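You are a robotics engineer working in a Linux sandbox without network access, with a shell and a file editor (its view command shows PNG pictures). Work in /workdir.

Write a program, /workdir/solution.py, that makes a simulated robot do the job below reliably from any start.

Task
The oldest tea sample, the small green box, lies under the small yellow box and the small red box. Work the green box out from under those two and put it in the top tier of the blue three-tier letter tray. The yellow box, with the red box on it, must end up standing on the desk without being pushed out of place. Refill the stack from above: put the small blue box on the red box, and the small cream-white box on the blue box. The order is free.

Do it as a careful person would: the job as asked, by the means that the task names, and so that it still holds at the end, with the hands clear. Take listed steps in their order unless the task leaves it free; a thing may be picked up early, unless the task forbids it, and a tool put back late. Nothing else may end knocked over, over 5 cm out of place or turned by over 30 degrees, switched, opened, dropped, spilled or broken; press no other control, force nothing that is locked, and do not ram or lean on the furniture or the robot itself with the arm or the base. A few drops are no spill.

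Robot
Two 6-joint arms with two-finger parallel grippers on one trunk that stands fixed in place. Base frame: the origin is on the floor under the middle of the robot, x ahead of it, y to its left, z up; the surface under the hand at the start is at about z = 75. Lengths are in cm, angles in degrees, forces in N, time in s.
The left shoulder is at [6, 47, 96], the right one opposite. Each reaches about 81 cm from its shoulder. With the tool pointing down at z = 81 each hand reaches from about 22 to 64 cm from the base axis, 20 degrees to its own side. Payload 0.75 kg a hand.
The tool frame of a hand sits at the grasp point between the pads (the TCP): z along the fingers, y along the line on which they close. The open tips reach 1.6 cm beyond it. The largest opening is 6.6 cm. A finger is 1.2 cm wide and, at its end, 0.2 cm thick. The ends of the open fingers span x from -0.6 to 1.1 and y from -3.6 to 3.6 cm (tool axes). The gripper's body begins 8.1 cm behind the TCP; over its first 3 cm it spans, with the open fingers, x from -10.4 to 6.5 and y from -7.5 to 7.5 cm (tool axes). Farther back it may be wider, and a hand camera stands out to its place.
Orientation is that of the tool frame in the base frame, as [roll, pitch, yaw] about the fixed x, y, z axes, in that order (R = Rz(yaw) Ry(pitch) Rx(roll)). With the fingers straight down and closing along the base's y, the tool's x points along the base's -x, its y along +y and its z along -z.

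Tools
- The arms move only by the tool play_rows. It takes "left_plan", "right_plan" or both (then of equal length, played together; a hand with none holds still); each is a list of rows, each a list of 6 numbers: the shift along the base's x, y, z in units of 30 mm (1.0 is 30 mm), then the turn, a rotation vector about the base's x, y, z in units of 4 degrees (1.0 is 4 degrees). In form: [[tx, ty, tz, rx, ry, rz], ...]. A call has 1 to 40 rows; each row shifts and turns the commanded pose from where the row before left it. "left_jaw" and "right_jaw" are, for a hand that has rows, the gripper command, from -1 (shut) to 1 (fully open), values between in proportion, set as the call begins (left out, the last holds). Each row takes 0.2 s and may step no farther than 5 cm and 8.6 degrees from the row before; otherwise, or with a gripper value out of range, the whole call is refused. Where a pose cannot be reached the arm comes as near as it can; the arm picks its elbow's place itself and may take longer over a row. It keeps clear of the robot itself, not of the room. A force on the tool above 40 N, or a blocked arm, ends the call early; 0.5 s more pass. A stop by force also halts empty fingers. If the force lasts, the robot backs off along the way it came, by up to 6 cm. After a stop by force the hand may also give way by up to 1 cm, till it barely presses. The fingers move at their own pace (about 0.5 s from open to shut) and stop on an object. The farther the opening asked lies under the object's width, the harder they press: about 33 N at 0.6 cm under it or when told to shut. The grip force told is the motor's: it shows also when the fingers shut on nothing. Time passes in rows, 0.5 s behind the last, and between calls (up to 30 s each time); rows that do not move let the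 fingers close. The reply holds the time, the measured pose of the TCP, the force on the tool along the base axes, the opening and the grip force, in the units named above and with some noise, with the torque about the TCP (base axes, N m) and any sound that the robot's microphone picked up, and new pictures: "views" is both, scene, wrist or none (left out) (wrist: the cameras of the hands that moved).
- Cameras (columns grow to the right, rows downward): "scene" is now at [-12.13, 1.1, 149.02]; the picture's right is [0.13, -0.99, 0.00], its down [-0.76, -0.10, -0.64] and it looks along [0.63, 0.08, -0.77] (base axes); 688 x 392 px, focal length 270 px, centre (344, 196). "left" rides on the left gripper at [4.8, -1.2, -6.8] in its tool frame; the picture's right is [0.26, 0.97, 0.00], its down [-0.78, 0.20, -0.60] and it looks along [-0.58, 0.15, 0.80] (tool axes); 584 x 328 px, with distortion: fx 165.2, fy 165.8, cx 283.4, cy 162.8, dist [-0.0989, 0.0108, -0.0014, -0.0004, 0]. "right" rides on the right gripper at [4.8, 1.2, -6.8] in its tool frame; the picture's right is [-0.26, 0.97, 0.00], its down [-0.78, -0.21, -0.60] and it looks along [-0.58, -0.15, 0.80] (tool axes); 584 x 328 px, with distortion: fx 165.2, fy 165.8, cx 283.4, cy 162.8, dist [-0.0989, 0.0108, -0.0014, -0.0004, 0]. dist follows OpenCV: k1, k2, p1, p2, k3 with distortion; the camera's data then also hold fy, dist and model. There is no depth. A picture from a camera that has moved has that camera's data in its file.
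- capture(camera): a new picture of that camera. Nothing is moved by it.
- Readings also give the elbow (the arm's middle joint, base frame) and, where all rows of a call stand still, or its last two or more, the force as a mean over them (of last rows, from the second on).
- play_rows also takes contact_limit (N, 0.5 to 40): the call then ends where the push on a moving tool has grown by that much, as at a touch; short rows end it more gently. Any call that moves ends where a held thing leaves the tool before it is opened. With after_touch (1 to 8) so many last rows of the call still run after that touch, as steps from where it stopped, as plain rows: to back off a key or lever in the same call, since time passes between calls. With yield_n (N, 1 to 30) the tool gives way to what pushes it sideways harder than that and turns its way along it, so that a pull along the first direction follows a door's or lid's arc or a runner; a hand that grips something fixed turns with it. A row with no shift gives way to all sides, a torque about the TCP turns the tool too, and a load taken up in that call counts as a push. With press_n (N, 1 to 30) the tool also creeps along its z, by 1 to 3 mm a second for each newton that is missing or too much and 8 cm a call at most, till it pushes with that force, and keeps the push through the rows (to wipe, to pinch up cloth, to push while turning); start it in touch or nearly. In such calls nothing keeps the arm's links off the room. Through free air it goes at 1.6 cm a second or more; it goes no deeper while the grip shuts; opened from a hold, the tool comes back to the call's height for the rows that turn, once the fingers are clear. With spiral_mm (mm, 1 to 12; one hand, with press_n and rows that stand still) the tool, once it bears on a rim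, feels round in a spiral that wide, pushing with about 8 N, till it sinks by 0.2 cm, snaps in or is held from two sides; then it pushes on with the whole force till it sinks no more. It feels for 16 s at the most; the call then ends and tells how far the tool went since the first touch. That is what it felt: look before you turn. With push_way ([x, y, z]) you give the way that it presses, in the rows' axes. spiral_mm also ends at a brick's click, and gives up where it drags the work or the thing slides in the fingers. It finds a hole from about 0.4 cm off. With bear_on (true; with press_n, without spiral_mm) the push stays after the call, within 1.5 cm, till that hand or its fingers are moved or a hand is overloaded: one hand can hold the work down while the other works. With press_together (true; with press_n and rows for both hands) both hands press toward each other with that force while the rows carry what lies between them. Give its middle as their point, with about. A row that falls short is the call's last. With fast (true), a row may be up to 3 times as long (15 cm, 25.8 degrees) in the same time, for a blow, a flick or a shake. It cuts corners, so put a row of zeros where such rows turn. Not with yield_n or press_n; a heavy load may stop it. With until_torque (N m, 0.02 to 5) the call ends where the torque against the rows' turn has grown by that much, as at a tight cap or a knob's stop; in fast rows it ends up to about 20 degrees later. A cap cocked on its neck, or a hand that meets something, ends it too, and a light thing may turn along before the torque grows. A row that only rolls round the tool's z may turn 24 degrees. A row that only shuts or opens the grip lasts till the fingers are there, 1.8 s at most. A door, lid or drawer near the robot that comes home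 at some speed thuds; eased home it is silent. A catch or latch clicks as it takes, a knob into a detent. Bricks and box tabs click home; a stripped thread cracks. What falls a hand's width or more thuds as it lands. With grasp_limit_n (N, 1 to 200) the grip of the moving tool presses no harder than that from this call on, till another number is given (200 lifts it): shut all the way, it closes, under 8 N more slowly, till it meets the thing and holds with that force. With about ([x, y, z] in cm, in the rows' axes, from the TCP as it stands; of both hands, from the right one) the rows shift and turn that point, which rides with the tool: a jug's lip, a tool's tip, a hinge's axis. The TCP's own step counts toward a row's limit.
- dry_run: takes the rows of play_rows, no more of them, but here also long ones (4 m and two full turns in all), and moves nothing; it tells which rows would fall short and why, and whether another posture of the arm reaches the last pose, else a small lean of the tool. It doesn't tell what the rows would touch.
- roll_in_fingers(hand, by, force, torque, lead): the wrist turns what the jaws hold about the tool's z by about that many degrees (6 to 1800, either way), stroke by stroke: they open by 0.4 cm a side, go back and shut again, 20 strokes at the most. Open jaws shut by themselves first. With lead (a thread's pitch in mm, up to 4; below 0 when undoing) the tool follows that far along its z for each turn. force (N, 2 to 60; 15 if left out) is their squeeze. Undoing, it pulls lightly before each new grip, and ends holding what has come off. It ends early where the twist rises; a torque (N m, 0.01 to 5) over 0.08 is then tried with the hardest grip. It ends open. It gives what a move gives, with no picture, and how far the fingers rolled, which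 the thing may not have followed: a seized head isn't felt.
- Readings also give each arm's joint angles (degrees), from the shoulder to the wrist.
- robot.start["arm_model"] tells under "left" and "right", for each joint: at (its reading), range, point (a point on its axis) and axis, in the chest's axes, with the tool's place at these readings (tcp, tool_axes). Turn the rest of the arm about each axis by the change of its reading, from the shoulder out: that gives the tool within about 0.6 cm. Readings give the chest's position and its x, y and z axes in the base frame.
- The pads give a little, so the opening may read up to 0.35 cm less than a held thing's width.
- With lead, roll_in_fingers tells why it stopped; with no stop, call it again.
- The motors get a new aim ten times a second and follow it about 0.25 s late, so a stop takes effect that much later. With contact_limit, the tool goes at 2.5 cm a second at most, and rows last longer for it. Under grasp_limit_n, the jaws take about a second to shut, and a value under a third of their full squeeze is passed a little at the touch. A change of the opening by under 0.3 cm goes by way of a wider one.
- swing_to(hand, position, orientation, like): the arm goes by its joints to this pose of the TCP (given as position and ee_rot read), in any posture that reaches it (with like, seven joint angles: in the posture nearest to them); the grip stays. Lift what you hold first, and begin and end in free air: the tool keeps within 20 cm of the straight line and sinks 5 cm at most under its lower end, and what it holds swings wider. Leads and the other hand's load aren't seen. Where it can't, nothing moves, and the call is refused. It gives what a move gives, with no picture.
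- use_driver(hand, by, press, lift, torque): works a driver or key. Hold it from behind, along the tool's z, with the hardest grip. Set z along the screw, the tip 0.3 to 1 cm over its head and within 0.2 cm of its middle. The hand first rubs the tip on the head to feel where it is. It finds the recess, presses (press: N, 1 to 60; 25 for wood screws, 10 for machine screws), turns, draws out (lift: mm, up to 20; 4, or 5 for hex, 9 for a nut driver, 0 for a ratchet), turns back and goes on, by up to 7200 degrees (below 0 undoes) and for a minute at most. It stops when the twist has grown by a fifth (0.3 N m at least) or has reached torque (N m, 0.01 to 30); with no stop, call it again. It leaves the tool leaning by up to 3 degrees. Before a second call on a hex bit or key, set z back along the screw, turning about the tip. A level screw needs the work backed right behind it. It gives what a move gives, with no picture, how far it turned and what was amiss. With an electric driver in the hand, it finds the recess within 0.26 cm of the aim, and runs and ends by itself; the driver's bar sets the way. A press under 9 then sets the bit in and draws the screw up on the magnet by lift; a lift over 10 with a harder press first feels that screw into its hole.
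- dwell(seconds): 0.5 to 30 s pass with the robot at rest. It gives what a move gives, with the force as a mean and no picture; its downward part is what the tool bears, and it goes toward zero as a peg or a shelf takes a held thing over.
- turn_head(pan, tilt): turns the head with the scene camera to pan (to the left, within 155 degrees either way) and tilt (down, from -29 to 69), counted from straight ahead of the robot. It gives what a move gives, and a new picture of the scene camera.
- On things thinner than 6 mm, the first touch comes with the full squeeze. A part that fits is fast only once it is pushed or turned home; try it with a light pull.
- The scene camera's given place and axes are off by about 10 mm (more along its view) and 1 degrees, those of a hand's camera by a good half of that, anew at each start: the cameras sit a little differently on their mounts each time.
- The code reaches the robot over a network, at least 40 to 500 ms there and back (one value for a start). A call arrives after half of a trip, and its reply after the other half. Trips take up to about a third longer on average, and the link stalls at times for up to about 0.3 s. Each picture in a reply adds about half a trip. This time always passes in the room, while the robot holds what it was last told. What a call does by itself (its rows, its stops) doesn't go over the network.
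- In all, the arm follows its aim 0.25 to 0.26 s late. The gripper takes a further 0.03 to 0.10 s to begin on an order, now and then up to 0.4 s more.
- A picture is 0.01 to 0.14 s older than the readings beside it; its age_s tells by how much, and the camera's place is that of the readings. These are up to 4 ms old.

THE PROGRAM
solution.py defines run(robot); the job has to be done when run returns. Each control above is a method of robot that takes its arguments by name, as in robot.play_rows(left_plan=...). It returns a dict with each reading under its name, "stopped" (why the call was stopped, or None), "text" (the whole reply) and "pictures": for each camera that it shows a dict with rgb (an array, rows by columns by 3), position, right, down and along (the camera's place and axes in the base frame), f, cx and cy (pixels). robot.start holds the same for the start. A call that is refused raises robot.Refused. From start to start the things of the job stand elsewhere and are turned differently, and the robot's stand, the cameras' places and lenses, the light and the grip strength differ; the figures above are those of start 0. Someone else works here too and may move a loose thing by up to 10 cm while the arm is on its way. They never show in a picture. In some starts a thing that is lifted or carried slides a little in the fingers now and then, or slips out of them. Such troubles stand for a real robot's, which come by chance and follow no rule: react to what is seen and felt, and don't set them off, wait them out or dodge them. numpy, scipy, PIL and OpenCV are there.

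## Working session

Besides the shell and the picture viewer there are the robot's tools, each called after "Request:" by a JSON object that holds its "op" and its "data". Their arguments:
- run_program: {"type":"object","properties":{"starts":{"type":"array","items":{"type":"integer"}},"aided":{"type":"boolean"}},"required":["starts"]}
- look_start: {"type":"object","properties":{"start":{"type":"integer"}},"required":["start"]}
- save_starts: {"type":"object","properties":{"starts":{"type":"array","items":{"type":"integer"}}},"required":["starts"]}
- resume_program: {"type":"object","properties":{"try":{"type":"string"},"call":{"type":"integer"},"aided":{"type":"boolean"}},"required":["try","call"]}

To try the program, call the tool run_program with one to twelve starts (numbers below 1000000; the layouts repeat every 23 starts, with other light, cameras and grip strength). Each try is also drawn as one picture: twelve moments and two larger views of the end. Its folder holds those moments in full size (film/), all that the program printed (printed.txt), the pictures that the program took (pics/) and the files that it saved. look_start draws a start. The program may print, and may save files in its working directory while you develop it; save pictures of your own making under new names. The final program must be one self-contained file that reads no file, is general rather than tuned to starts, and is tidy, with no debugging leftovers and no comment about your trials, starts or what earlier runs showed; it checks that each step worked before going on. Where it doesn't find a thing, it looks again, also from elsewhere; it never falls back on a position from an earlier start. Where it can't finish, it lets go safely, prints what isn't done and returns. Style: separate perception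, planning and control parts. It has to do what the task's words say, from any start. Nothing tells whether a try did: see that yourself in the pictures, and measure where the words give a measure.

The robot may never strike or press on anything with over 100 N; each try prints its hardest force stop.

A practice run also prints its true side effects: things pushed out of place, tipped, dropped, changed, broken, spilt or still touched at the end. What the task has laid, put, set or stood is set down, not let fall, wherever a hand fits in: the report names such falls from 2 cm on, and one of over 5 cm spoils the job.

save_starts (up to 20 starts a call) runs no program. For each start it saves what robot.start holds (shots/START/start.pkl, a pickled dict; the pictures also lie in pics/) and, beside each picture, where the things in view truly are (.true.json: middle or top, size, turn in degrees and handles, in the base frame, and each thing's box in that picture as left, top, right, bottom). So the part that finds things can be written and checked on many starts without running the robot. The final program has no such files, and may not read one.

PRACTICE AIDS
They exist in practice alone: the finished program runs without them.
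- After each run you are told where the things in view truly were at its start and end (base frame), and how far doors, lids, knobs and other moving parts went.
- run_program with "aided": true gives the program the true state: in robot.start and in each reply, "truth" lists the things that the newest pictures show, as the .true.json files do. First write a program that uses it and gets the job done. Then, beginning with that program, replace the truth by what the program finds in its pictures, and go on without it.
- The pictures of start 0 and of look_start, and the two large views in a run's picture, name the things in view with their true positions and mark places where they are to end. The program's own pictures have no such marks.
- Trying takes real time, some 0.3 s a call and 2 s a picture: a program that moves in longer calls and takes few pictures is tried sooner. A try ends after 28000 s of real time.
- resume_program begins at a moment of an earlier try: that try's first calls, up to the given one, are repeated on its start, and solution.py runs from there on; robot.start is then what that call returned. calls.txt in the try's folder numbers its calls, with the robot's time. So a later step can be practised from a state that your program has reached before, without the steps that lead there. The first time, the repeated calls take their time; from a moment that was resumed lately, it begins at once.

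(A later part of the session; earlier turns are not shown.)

```bash
cd /workdir && ls && wc -l src/*.py dev_tail.py solution.py && cat build.sh ed.py && cat src/a_geometry.py
```

```text
K.npy
K2.npy
build.sh
colours.py
dev_tail.py
devhead.py
ed.py
feas.py
fing.py
fing0.py
fing1.py
fric.py
fric2.py
fric3.py
geo0.py
lib.py
meanf.py
ov.py
pics
pl.py
runs
shape.py
sheet.py
shots
show.py
shows.py
solution.py
src
src_v1
src_v2
src_v3
src_v4
start0
t_all.py
t_calls.py
t_dbg.py
t_find.py
t_flip.py
t_gap.py
t_gap2.py
t_gate.py
t_lead.py
t_map.py
t_obs.py
t_path.py
t_pl.py
t_plan.py
t_re.py
t_route.py
t_sep.py
t_seq.py
t_shove.py
t_vant.py
t_way.py
t_way2.py
tr.py
truecam.py
truthw.py
view
vis0.py
   255 src/a_geometry.py
   528 src/b_perception.py
   283 src/c_planning.py
   192 src/d_control.py
   454 src/e_task.py
    96 dev_tail.py
  1808 solution.py
  3616 total
#!/bin/bash
cd /workdir; cat src/[a-y]_*.py > solution.py
[ "$1" = final ] || cat dev_tail.py >> solution.py
python3 -c "import solution"
def sub(path, old, new):
    path={'a':'src/a_geometry.py','b':'src/b_perception.py','c':'src/c_planning.py','d':'src/d_control.py','e':'src/e_task.py','t':'dev_tail.py'}.get(path,path)
    s=open(path).read(); assert s.count(old)==1,(path,old,s.count(old)); open(path,'w').write(s.replace(old,new))
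"""Works the green tea box out from under its stack, files it in the letter tray, refills the stack.

The left hand holds the yellow box, with the red one on it, just clear of the green box while the
right hand slides that out, and then sets the two down where they stood. Every grip and set-down is
lined up with the hand's own camera. Lengths are in cm, angles in degrees, poses are 4 x 4 matrices.
"""
import copy
import itertools
from dataclasses import dataclass
from functools import partial

import cv2
import numpy as np
from scipy.spatial.transform import Rotation

# ======================================================================================
# Geometry
# ======================================================================================

DESK = 75.0
BOX = np.array([3.75, 3.0, 2.25])      # half sizes of a tea box: length, width, height
TIER = np.array([12.0, 15.0, 2.5])     # half sizes of a tier of the tray
TIER_PITCH = 10.8
TOP_FLOOR = 2 * TIER_PITCH + 0.4       # heights of the top tier's floor and rim over the desk
TOP_RIM = 2 * TIER_PITCH + 2 * TIER[2]
OPEN = 6.6
HANDS = ("left", "right")
UP = np.array([0.0, 0.0, 1.0])

# Sections of a finger in the tool frame: z, x from, x to, inner and outer y beyond half the opening.
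FINGER = np.array([[-7.5, -1.7, 2.1, 0.55, 2.55], [-5.6, -1.7, 2.1, 0.55, 2.55],
                   [-5.2, -2.6, 3.1, 0.55, 2.55], [-4.0, -2.5, 3.0, 0.45, 2.4],
                   [-2.0, -1.6, 2.0, 0.3, 1.8], [0.0, -0.9, 1.3, 0.1, 0.9],
                   [1.6, -0.4, 0.9, 0.0, 0.25]])
TIP = 1.6


def unit(vectors):
    return vectors / np.linalg.norm(vectors, axis=-1, keepdims=True)


def rot(vector):
    return Rotation.from_rotvec(vector, degrees=True).as_matrix()


def rotvec(matrix):
    return Rotation.from_matrix(matrix).as_rotvec(degrees=True)


def frame(position=(0, 0, 0), rotation=np.eye(3)):
    pose = np.eye(4)
    pose[:3, :3], pose[:3, 3] = rotation, position
    return pose


def level(position, yaw):
    return frame(position, rot([0, 0, yaw]))


def inverse(pose):
    return frame(-pose[:3, :3].T @ pose[:3, 3], pose[:3, :3].T)


def apply(pose, points):
    return points @ pose[:3, :3].T + pose[:3, 3]


def twist(step, pivot):
    """The motion that turns by step[3:] about the pivot and then shifts by step[:3]."""
    turn = rot(step[3:])
    return frame(pivot + step[:3] - turn @ pivot, turn)


def difference(start, end):
    """The shift and the rotation vector that lead from one pose to another."""
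    return np.r_[end[:3, 3] - start[:3, 3], rotvec(end[:3, :3] @ start[:3, :3].T)]


def stepped(pose, step):
    return twist(np.asarray(step, float), pose[:3, 3]) @ pose


def shifted(pose, shift):
    return frame(pose[:3, 3] + shift, pose[:3, :3])


def between(start, end, pace):
    """Evenly spaced poses that lead from start to end, at most pace cm or twice as many degrees apart."""
    step = difference(start, end)
    count = max(1, int(np.ceil(max(np.linalg.norm(step[:3]), np.linalg.norm(step[3:]) / 2) / pace)))
    return [stepped(start, step * (index + 1) / count) for index in range(count)]


def offset(pose, back, side, up):
    """The pose shifted backwards, to the left and up, as seen along its own heading."""
    return shifted(pose, rot([0, 0, heading(pose)]) @ (-back, side, up))


def heading(pose):
    """The direction in plan that lies square to the pose's y axis: a box's or a hand's yaw."""
    return np.degrees(np.arctan2(-pose[0, 1], pose[1, 1]))


def wrap(angle, period=360):
    return (angle + period / 2) % period - period / 2


def ramp(value, zero, one):
    return np.clip((value - zero) / (one - zero), 0, 1)


def shell(half, spacing=1.6):
    """Points on the surface of a cuboid."""
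    axes = [np.linspace(-h, h, int(np.ceil(2 * h / spacing)) + 1) for h in half]
    points = np.stack(np.meshgrid(*axes), -1).reshape(-1, 3)
    return points[np.isclose(np.abs(points), half).any(1)]


def cuboid_edges(half):
    """For each edge of a cuboid: on which side of the middle it lies, its direction, points on it."""
    for axis, side, other_side in itertools.product(range(3), (-1, 1), (-1, 1)):
        signs, along, end = np.roll([0, side, other_side], axis), np.eye(3)[axis], half[axis] - 0.4
        yield signs, along, signs * half + np.linspace(-end, end, int(np.ceil(4 * end ** 0.7)))[:, None] * along


BOX_POINTS = shell(BOX)
# A tier's edges, as points and directions; on its open side the upper edge is that of its floor.
TIER_EDGES = np.array([(point - (tuple(signs) == (0, 1, 1)) * (TOP_RIM - TOP_FLOOR) * UP, along)
                       for signs, along, points in cuboid_edges(TIER) for point in points])


class Thing:
    """A rigid thing made of cuboids, each given by its middle and its half sizes."""
    period = 180        # the turn in plan after which it looks the same

    def __init__(self, colour, pose, parts, doubt=(0.0, 0.0)):
        self.colour, self.pose = colour, pose
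        self.parts = [(np.array(middle, float), np.array(half, float)) for middle, half in parts]
        self.doubt = doubt      # how well its place and its yaw are known

    @property
    def place(self):
        return self.pose[:3, 3]

    @property
    def levels(self):
        """The heights of its foot and of the face on which something else could stand."""
        middle, half = self.parts[0]
        return self.place[2] + middle[2] + half[2] * np.array([-1, 1])

    def at(self, pose):
        return type(self)(self.colour, pose, self.parts, self.doubt)

    def moved(self, motion):
        return self.at(motion @ self.pose)

    def corners(self):
        signs = np.array(list(itertools.product((-1, 1), repeat=3)))
        return apply(self.pose, np.vstack([middle + signs * half for middle, half in self.parts]))

    def distance(self, points):
        """Signed distance of the points from its surface."""
        local = apply(inverse(self.pose), points)
        beyond = [np.abs(local - middle) - half for middle, half in self.parts]
        return np.min([np.linalg.norm(np.maximum(b, 0), axis=-1) + np.minimum(b.max(-1), 0)
                       for b in beyond], axis=0)

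    def hides(self, eye, points):
        """Which of the points it hides from the eye."""
        back = inverse(self.pose)
        start = apply(back, eye)
        rays = apply(back, points) - start + 1e-9
        hidden = np.zeros(len(points), bool)
        for middle, half in self.parts:
            low, high = (middle - half + 0.08 - start) / rays, (middle + half - 0.08 - start) / rays
            enter, leave = np.minimum(low, high).max(1), np.maximum(low, high).min(1)
            hidden |= (enter < leave) & (enter > 0) & (enter < 1)
        return hidden

    def edges(self, eye):
        """Points on the edges that face the eye, each with its edge's direction and, where the
        edge is part of the outline, the direction that leads out of the outline."""
        found = []
        for middle, half in self.parts:
            seen_from = apply(inverse(self.pose), eye) - middle
            for signs, along, points in cuboid_edges(half):
                faces = np.count_nonzero(signs * seen_from > half)
                if faces:
                    outward = unit(np.cross(along, signs * half - seen_from))
                    outward *= (faces == 1) * np.sign(outward @ signs)
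                    found += [(middle + point, along, outward) for point in points]
        points, along, outward = np.array(found).transpose(1, 0, 2)
        turn = self.pose[:3, :3].T
        return apply(self.pose, points), along @ turn, outward @ turn


def tier_parts(height):
    """The floor and the three walls of a tier of the tray; it is open towards its own y."""
    parts = []
    for axis, side in ((2, -1), (0, -1), (0, 1), (1, -1)):
        middle, half = (height + TIER[2]) * UP, TIER.copy()
        middle[axis] += side * (TIER[axis] - 0.2)
        half[axis] = 0.2
        parts.append((middle, half))
    return parts


class Tray(Thing):
    """The letter tray: to a hand it is a block with a rim, to a camera three tiers."""
    period = 360

    def edges(self, eye):
        eye, found = apply(inverse(self.pose), eye), []
        for height in TIER_PITCH * np.arange(3):
            points, along = TIER_EDGES[:, 0] + (height + TIER[2]) * UP, TIER_EDGES[:, 1]
            across = unit(np.cross(along, points - eye))
            tier = Thing(self.colour, np.eye(4), tier_parts(height))
            sides = [tier.hides(eye, eye + 9 * (points + 0.7 * side * across - eye)) for side in (-1, 1)]
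            found.append((points, along, across * np.subtract(*sides, dtype=float)[:, None]))
        points, along, outward = (np.concatenate(column) for column in zip(*found))
        turn = self.pose[:3, :3].T
        return apply(self.pose, points), along @ turn, outward @ turn


def letter_tray(pose, doubt=(1.5, 3.0)):
    block = (TOP_FLOOR / 2 * UP, (*TIER[:2], TOP_FLOOR / 2))
    return Tray("tray", pose, [block] + tier_parts(2 * TIER_PITCH)[1:], doubt)


def tea_box(colour, pose, doubt=(1.0, 5.0)):
    return Thing(colour, pose, [((0, 0, 0), BOX)], doubt)


def cuboid(pose, half):
    return Thing("dark", pose, [((0, 0, 0), half)])


DESKTOP = cuboid(frame((50, 0, DESK - 5)), (100, 100, 5))
# The plate on which the robot's own arms are mounted.
PLATE = cuboid(frame((-2.5, 0, 80.0)), (20, 48, 3.3))
# The space to the left of the stack where the desk's other things lie, relative to the stack's foot.
CLUTTER = cuboid(frame((14, 34.3, 4.0)), (15.5, 20, 6.2))
# A hand behind its fingers, in the tool frame: rail, motor, the two camera housings, wrist.
HOUSINGS = [cuboid(frame(middle, rot([0, lean, 0])), half) for middle, half, lean in (
    ((0.25, 0, -8.7), (1.95, 7.5, 1.2), 0), ((-0.65, 0, -11.45), (2.85, 2.5, 1.55), 0),
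    ((5.1, 0, -8.0), (0.8, 2.2, 0.8), -36), ((-8.3, 0, -11.3), (2.1, 2.2, 1.3), 25),
    ((0, 0, -17.5), (2.6, 2.6, 4.5), 0))]


def hand_parts(pose, opening):
    """A hand as cuboids, for the other hand to keep clear of and for cameras not to look through."""
    fingers = [cuboid(frame(((x0 + x1) / 2, side * (opening / 2 + y1 / 2), (z + upper[0]) / 2)),
                      ((x1 - x0) / 2, y1 / 2, (upper[0] - z) / 2))
               for (z, x0, x1, _, y1), upper in itertools.pairwise(FINGER[[0, 2, 4, 5, 6]]) for side in (-1, 1)]
    return [part.moved(pose) for part in fingers + HOUSINGS]
```

```bash
cd /workdir && cat src/b_perception.py | head -420
```

```text
# ======================================================================================
# Perception
# ======================================================================================

# Corners of a fingertip's outline as the hand's camera sees it: x, y beyond half the opening, z.
TIP_OUTLINE = np.array([[1.54, 1.29, -1.5], [0.9, 0.0, 1.6], [-0.12, 0.0, 1.6], [-1.1, 0.21, -1.5]])
# The part of the desk that is searched for things: from, to.
SEARCHED = np.array([[19.0, -30.0], [75.0, 35.0]])


def sample(image, pixels):
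    """The image's values at the pixels (an array of at least two dimensions plus u, v)."""
    flat = pixels.reshape(len(pixels), -1, 2).astype(np.float32)
    values = cv2.remap(image, flat[..., 0], flat[..., 1], cv2.INTER_LINEAR)
    return values.reshape(pixels.shape[:-1] + image.shape[2:])


def colour_maps(image):
    """For each colour of the job, how well each pixel fits it (0 to 1)."""
    hue, sat, value = cv2.split(cv2.cvtColor(image / 255, cv2.COLOR_RGB2HSV))

    def band(low, high, soft):
        return ramp(np.abs(wrap(hue - (low + high) / 2)) - (high - low) / 2, soft, -soft)

    wooden = (hue > 30) & (hue < 50) & (sat > 0.35) & (sat < 0.7) & (value > 0.3)
    wood = np.median(sat[wooden]) if wooden.any() else 0.55
    lit = ramp(value, 0.06, 0.12)
    maps = {"red": band(-22, 16, 4) * ramp(sat, 0.14, 0.28) * lit,
            "green": band(60, 165, 5) * ramp(sat, 0.15, 0.28) * lit,
            "yellow": band(35, 60, 3) * ramp(sat, wood + 0.08, wood + 0.2) * lit,
            "blue": band(185, 220, 3) * ramp(sat, 0.12, 0.28) * lit,
            "tray": band(220, 250, 3) * ramp(sat, 0.22, 0.38) * lit,
            "white": ramp(sat, 0.8 * wood, 0.55 * wood) * ramp(value, 0.25, 0.42),
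            "dark": ramp(value * (1 + 2 * sat * band(15, 65, 5)), 0.6, 0.42)
            * ramp(value * sat, 0.16, 0.1)}
    maps["grey"] = ramp(sat, 0.7 * wood, 0.45 * wood) * ramp(value, 0.15, 0.3)
    maps["shade"] = ramp(value, 0.36, 0.24)
    maps["glare"] = ramp(value, 0.75, 0.85) * ramp(sat, 0.3, 0.2)
    return {name: fit.astype(np.float32) for name, fit in maps.items()}


class Fingertips:
    """The outline of a hand's two fingertips, in the tool frame."""
    colour = "dark"

    def __init__(self, opening, pose=np.eye(4)):
        self.opening, self.pose = opening, pose

    def at(self, pose):
        return Fingertips(self.opening, pose)

    def hides(self, eye, points):
        return np.zeros(len(points), bool)

    def edges(self, eye):
        found = []
        for side, (start, end) in itertools.product((-1, 1), itertools.pairwise(TIP_OUTLINE)):
            start, end, middle = ((point + (0, self.opening / 2, 0)) * (1, side, 1)
                                  for point in (start, end, np.array([0.3, 0.5, 0.0])))
            along = (end - start) / np.linalg.norm(end - start)
            outward = np.cross(along, start - eye)
            outward *= np.sign(outward @ (start - middle)) / np.linalg.norm(outward)
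            found += [(point, along, outward) for point in np.linspace(start, end, 12)[1:-1]]
        return tuple(np.array(found).transpose(1, 0, 2))


class PlateFront(Thing):
    """The front edges of the robot's own plate: a landmark that every camera can see."""

    def edges(self, eye):
        points, along, outward = super().edges(eye)
        front = (points[:, 0] > self.place[0]) & (np.abs(along[:, 1]) > 0.9)
        return points[front], along[front], outward[front]


class View:
    """One picture, with its lens and what is derived from its pixels."""

    def __init__(self, picture):
        self.image = cv2.GaussianBlur(picture["rgb"].astype(np.float32), (0, 0), 0.6)
        self.size = np.array(self.image.shape[1::-1])
        self.focal = np.array([picture["f"], picture.get("fy", picture["f"])])
        self.centre = np.array([picture["cx"], picture["cy"]])
        self.dist = np.array(picture.get("dist", np.zeros(5)), float)
        axes = np.array([picture["right"], picture["down"], picture["along"]]).T
        self.stated = frame(picture["position"], Rotation.from_matrix(axes).as_matrix())
        self.pure = colour_maps(self.image)
        # Labels, glare and deep shade take a box's colour away, so grey counts by half.
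        self.colours = {name: fit if name in ("white", "dark") else np.maximum(fit, self.pure["grey"] / 2)
                        for name, fit in self.pure.items()}
        self.gradient = [cv2.Sobel(self.image, cv2.CV_32F, *order) / 8 for order in ((1, 0), (0, 1))]
        self.free_depth = np.full(self.image.shape[:2], 1e3, np.float32)

    def pixels(self, local):
        """Projects points given in the camera's own frame."""
        depth = np.maximum(local[..., 2], 0.05)
        x, y = (np.clip(local[..., axis] / depth, -4, 4) for axis in (0, 1))
        k1, k2, p1, p2, k3 = self.dist
        r2 = x * x + y * y
        gain = 1 + r2 * (k1 + r2 * (k2 + r2 * k3))
        bent = np.stack([x * gain + 2 * p1 * x * y + p2 * (r2 + 2 * x * x),
                         y * gain + 2 * p2 * x * y + p1 * (r2 + 2 * y * y)], -1)
        return bent * self.focal + self.centre

    def project(self, camera, points):
        return self.pixels(apply(inverse(camera), points))

    def mask(self, mount, corners):
        """Notes where, and from what depth on, a convex body on the hand blocks the view."""
        local = apply(inverse(mount), corners)
        depth = np.full_like(self.free_depth, 1e3)
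        hull = cv2.convexHull(np.round(self.pixels(local)).astype(np.int32))
        cv2.fillConvexPoly(depth, hull, float(local[:, 2].mean()))
        self.free_depth = np.minimum(self.free_depth, cv2.erode(depth, np.ones((7, 7))))

    def mask_hand(self, mount, opening, boxes=()):
        """Notes anew where the fingers, and the boxes in them, block the view."""
        self.free_depth[:] = 1e3
        for side, sections in itertools.product((-1, 1), itertools.pairwise(FINGER)):
            self.mask(mount, np.array([(x, side * (opening / 2 + y), z) for z, *span in sections
                                       for x in span[:2] for y in span[2:]]))
        for box in boxes:
            self.mask(mount, box.corners())

    def shows(self, camera, points, blockers):
        """Which of the points lie in the picture with nothing known in front of them."""
        local = apply(inverse(camera), points)
        pixels = self.pixels(local)
        shown = (local[:, 2] > 1) & (pixels > 3).all(1) & (pixels < self.size - 4).all(1)
        shown &= sample(self.free_depth, pixels[:, None])[:, 0] > local[:, 2]
        for thing in blockers:
            shown &= ~thing.hides(camera[:3, 3], points)
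        return shown

    def extent(self, camera, thing, blockers):
        """How many pixels across the part of the thing would be that such a picture shows."""
        middle, half = thing.parts[0]
        points = apply(thing.pose, middle + shell(half, half.min() / 1.5))
        pixels = self.project(camera, points[self.shows(camera, points, blockers + [thing])])
        return np.sqrt(cv2.contourArea(cv2.convexHull(pixels.astype(np.float32)))) if len(pixels) > 2 else 0.0


@dataclass
class Guess:
    """A pose as expected: how far it may be off (shift, turn), and the point it would turn about."""
    pose: np.ndarray
    sigma: np.ndarray
    pivot: np.ndarray

    def motion(self, step):
        return twist(step * self.sigma, self.pivot)


def spread(shift, turn):
    return np.repeat([shift, turn], 3).astype(float)


def planar(shift, turn):
    return np.array([shift, shift, 0, 0, 0, turn], float)


@dataclass
class Match:
    """Edges of a group of things, paired with edges in a picture."""
    points: np.ndarray      # on the things, as they were expected to lie
    pixels: np.ndarray
    normals: np.ndarray
    weights: np.ndarray
    group: Guess
    state: np.ndarray       # errors of the camera and of the group, in units of their sigmas
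    support: float = 0.0    # share of the outline in view that the picture bears out
    seen: float = 0.0       # length of outline borne out, in sample points
    missing: tuple = ()     # colours of the things that should show but don't
    doubt: np.ndarray = None

    @property
    def good(self):
        return self.support > 0.55 and self.seen > 10

    @property
    def merit(self):
        return self.support ** 2 * self.seen

    @property
    def motion(self):
        """What takes the group from where it was believed to where it is seen."""
        return self.group.motion(self.state[6:]) @ self.group.pose


class Tracker:
    """Fits the edges of a rigid group of things to one picture."""

    def __init__(self, view, camera, things, group, blockers=()):
        self.view, self.camera, self.things, self.group = view, camera, things, group
        self.blockers = list(blockers)
        self.random = np.random.default_rng(0)

    def edges(self, state, in_view=True):
        """The camera relative to the unmoved group, and the edge points that it would see."""
        camera = self.camera.motion(state[:6]) @ self.camera.pose
        back = inverse(self.group.motion(state[6:]))
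        camera, blockers = back @ camera, [thing.moved(back) for thing in self.blockers]
        found = [thing.edges(camera[:3, 3]) for thing in self.things]
        colours = np.concatenate([[t.colour] * len(f[0]) for t, f in zip(self.things, found)])
        points, along, outward = (np.concatenate(column) for column in zip(*found))
        if in_view:
            keep = self.view.shows(camera, points, self.things + blockers)
        else:
            keep = ~np.any([t.hides(camera[:3, 3], points) for t in self.things + blockers], axis=0)
            local = apply(inverse(camera), points)
            keep &= (local[:, 2] > 1) & (abs(self.view.pixels(local) - self.view.size / 2)
                                         < self.view.size / 2 + 30).all(1)
        return camera, points[keep], along[keep], outward[keep], colours[keep]

    def project_many(self, states, points):
        eye, group = states[:, :6] * self.camera.sigma, states[:, 6:] * self.group.sigma
        moved = (points - self.group.pivot) @ rot(group[:, 3:]).transpose(0, 2, 1)
        moved += (self.group.pivot + group[:, :3] - eye[:, :3] - self.camera.pivot)[:, None]
        return self.view.pixels(apply(inverse(self.camera.pose),
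                                      moved @ rot(eye[:, 3:]) + self.camera.pivot))

    def search(self, widths=(1.3, 1.0, 0.7, 0.5, 0.35, 0.25), count=700):
        """Cross-entropy search for the state whose outline best encloses the things' colours."""
        mean, cover, best = np.zeros(12), np.eye(12) * 1.5, 0.0
        for width in widths:
            camera, points, _, outward, colours = self.edges(mean, in_view=False)
            outline = np.flatnonzero(outward.any(1))
            if len(outline) < 6:
                return mean, 0.0
            outline = outline[::1 + len(outline) // 70]
            points, outward, colours = points[outline], outward[outline], colours[outline]
            depths = apply(inverse(camera), points)[:, 2]
            reach = max(1.3, width * self.view.focal[0] / np.median(depths))
            offsets = outward * (reach * depths / self.view.focal[0])[:, None]
            known = (self.view.free_depth > depths.min()).astype(np.float32)
            states = self.random.multivariate_normal(mean, cover, count, method="cholesky")
            scores = -0.004 * (states ** 2).sum(1)
            for colour in sorted(set(colours)):
                own = colours == colour
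                blurred = cv2.GaussianBlur(self.view.colours[colour], (0, 0), reach / 2)
                inner, outer = (sample(np.dstack([blurred, known]),
                                       self.project_many(states, points[own] + sign * offsets[own]))
                                for sign in (-1, 1))
                contrast = (inner[..., 0] - outer[..., 0]) * inner[..., 1] * outer[..., 1]
                scores += contrast.sum(1) / len(points)
            elite = np.argsort(-scores)[:count // 16]
            mean, best = states[elite].mean(0), scores[elite[0]]
            cover = 1.3 * np.cov(states[elite].T) + 0.08 * cover
        return mean, best

    def pair(self, state, reach):
        """Pairs each edge point with the likeliest edge across it in the picture."""
        camera, points, along, outward, colours = self.edges(state)
        if len(points) < 8:
            return None
        view = self.view
        pixels = view.project(camera, points)
        tangents = view.project(camera, points + 0.02 * along) - pixels
        lengths = np.linalg.norm(tangents, axis=1)
        tangents /= lengths[:, None] + 1e-9
        normals = tangents[:, ::-1] * (1, -1)
        flip = ((view.project(camera, points + 0.02 * outward) - pixels) * normals).sum(1) < 0
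        normals[flip] *= -1
        offsets = np.arange(-8, 8.01, 0.25)
        line = pixels[:, None] + offsets[:, None] * normals[:, None]
        across = sum(sample(view.gradient[axis], line + side * tangents[:, None]) * normals[:, None, [axis]]
                     for axis in (0, 1) for side in (-1, 0, 1))
        strength = np.linalg.norm(across, axis=-1) / 3
        peaks = (strength >= np.roll(strength, 1, 1)) & (strength >= np.roll(strength, -1, 1))
        outline = outward.any(1)
        inner, outer = np.zeros((2,) + strength.shape)
        for colour in set(colours):
            own = colours == colour
            inner[own], outer[own] = (sample(view.colours[colour], line[own] + side * normals[own, None])
                                      for side in (-2, 2))
        fits = np.where(outline[:, None], (0.15 + 0.85 * inner) * (1 - 0.6 * outer), 0.4)
        merit = peaks * fits * strength / (strength + 12)
        chosen = np.arange(len(points)), (merit * np.exp(-0.5 * (offsets / reach) ** 2)).argmax(1)
        density = np.minimum(1, lengths / 0.02 / 3)
        match = Match(points, line[chosen], normals, merit[chosen] * density, self.group, state)

        def beside(name, side):
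            return sample(view.pure[name], (pixels + 2.5 * side * normals)[:, None])[:, 0] > 0.5

        slack = np.maximum(1.3, 0.12 * view.focal[0] / apply(inverse(camera), points)[:, 2])
        sharp = (np.abs(offsets[chosen[1]]) <= slack) & (strength[chosen] > 5)
        good = sharp & (inner[chosen] > 0.3)
        lengths = density * outline
        match.seen = lengths @ good
        shaded = min(lengths @ (sharp & ~good & beside("shade", -1)), 0.6 * match.seen)
        dazzled = min(lengths @ (~good & beside("glare", -1) & beside("glare", 1)), 0.6 * match.seen)
        match.support = (match.seen + shaded) / max(lengths.sum() - dazzled, 1)
        for colour in sorted(set(colours)):
            own = lengths * (colours == colour)
            if own.sum() > 8 and max(own @ good, own @ beside(colour, -1)) < 0.2 * own.sum():
                match.missing += (colour,)
        return match

    def track(self, state=None):
        """The group's match in the picture, or None where too little of it is in view."""
        if state is None:
            state, _ = self.search()
        for reach in (4.0, 3.0, 2.2, 1.6, 1.3, 1.2):
            match = self.pair(state, reach)
            if match is None:
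                return None
            state = adjust(self.view, self.camera, [match], state, reach / 2.5)[0]
        return self.pair(state, 1.2)


def adjust(view, camera, matches, state, tolerance=0.6):
    """Robust least squares for the camera's error and that of each matched group.

    Returns these errors, in units of their sigmas, and their covariance."""
    def misses(match, state):
        relative = inverse(match.group.motion(state[6:])) @ camera.motion(state[:6]) @ camera.pose
        return ((view.project(relative, match.points) - match.pixels) * match.normals).sum(1)

    state = state.copy()
    for _ in range(4):
        normal, slope = np.eye(len(state)), state.copy()
        for index, match in enumerate(matches):
            own = np.r_[0:6, 6 + 6 * index:12 + 6 * index]
            miss = misses(match, state[own])
            jacobian = np.array([misses(match, state[own] + 1e-4 * step) - miss
                                 for step in np.eye(12)]).T / 1e-4
            weights = 2 * match.weights / (1 + (miss / (1.5 * tolerance)) ** 2)
            normal[np.ix_(own, own)] += jacobian.T @ (jacobian * weights[:, None])
            slope[own] += jacobian.T @ (weights * miss)
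        state -= np.linalg.solve(normal, slope)
    return state, np.linalg.inv(normal)


def fuse(view, camera, matches):
    """Settles all matches of a picture together, and takes out of the dict any that doesn't go with
    the rest. Returns the camera's error and its doubt."""
    state = np.zeros(6 + 6 * len(matches))
    for tolerance in (30, 5, 1.5, 0.6):
        state, cover = adjust(view, camera, matches.values(), state, tolerance)
    errors, sigmas = state[6:].reshape(-1, 6), np.sqrt(np.diag(cover)).reshape(-1, 6)
    strains = np.linalg.norm(errors, axis=1)
    if (strains > 7).any():
        del matches[list(matches)[strains.argmax()]]
        return fuse(view, camera, matches)
    for match, own, sigma in zip(matches.values(), errors, sigmas[1:]):
        match.state, match.doubt = np.r_[state[:6], own], sigma * match.group.sigma
    return camera.motion(state[:6]), sigmas[0] * camera.sigma


def best_match(matches, bias=1.2):
    """The best of the good matches; a later one has to be clearly better than the first."""
    matches = [match for match in matches if match and match.good]
    return max(matches, key=lambda match: match.merit * (bias if match is matches[0] else 1), default=None)


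def calibrate(view, mount, opening):
    """The camera's true place on its hand, from where the fingertips show; None if they don't."""
    camera = Guess(mount, spread(0.45, 0.55), mount[:3, 3])
    tracker = Tracker(view, camera, [Fingertips(opening)], Guess(np.eye(4), np.zeros(6), np.zeros(3)))
    best = max(filter(None, (tracker.track() for _ in range(4))), key=lambda match: match.seen, default=None)
    return camera.motion(best.state[:6]) @ mount if best and best.support > 0.8 else None


def likely_places(view, camera, things, support):
    """Where on the support the picture shows patches of the things' colours, of about their size."""
    height = support.levels[1]
    grid = np.stack(np.meshgrid(*(np.arange(*span, 0.5) for span in SEARCHED.T), [height]), -1)[:, :, 0]
    towards = camera[:3, 3] - np.r_[SEARCHED.mean(0), height]
    foot = np.r_[things[0].place[:2], things[0].levels[0]]
    score = 1.0
    for thing in things:
        eye = thing.place + towards
        points = thing.edges(eye)[0]
        points = points[~np.any([other.hides(eye, points) for other in things], axis=0)]
        local = apply(inverse(camera), grid + points.mean(0) - foot)
        fit = sample(view.pure[thing.colour], view.pixels(local)) * (local[..., 2] > 1)
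        size = 2 * thing.parts[0][1][:2].min()
        score = score * np.maximum(cv2.GaussianBlur(fit, (0, 0), size / 2)
                                   - 0.7 * cv2.GaussianBlur(fit, (0, 0), size * 1.5), 0)
    score *= support.distance(grid - 0.1 * UP) < 0
    peaks = (score == cv2.dilate(score, np.ones((7, 7)))) & (score > 0.04 ** len(things))
    return grid[peaks][np.argsort(-score[peaks])[:5]]


def locate(view, camera, things, supports, blockers):
    """Searches the tops of the supports for a group of things; returns the best match, or None."""
    first = things[0]
    foot = level((*first.place[:2], first.levels[0]), heading(first.pose))
    places = [place for support in supports for place in likely_places(view, camera.pose, things, support)]
    matches = []
    for place, yaw in itertools.product(places, range(0, first.period, 45)):
        guess = Guess(level(place, yaw) @ inverse(foot), planar(1 + first.parts[0][1][:2].min() / 4, 15), place)
        moved = [thing.moved(guess.pose) for thing in things]
        matches.append(Tracker(view, camera, moved, guess, blockers).track())
    return best_match(matches, bias=1)


def refit_load(view, mount, boxes):
    """The boxes in a hand, given in the tool frame, as the picture shows them: they may have slid."""
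    camera = Guess(mount, spread(0.03, 0.15), mount[:3, 3])
    match = None
    for slack, state in ((1, np.zeros(12)), (1, None), (3, None), (3, None)):
        slide = Guess(np.eye(4), np.array([0.5 * slack, 0.1, 0.5 * slack, 1, 5 * slack, 1]), 0.5 * UP)
        match = best_match([match, Tracker(view, camera, boxes, slide).track(state)], bias=1.1)
        if match and match.support > 0.85:
            break
    return [box.moved(match.motion) for box in boxes] if match else boxes


class World:
    """What is known of the things that stand on the desk, by colour."""

    def __init__(self):
        self.fixed = [PLATE]    # what is in the way but isn't looked for
        self.things = {}
        self.groups = []        # colours of the things that stand together, from the bottom up
        self.lost = set()       # colours of the things that weren't seen where they are believed to be
```

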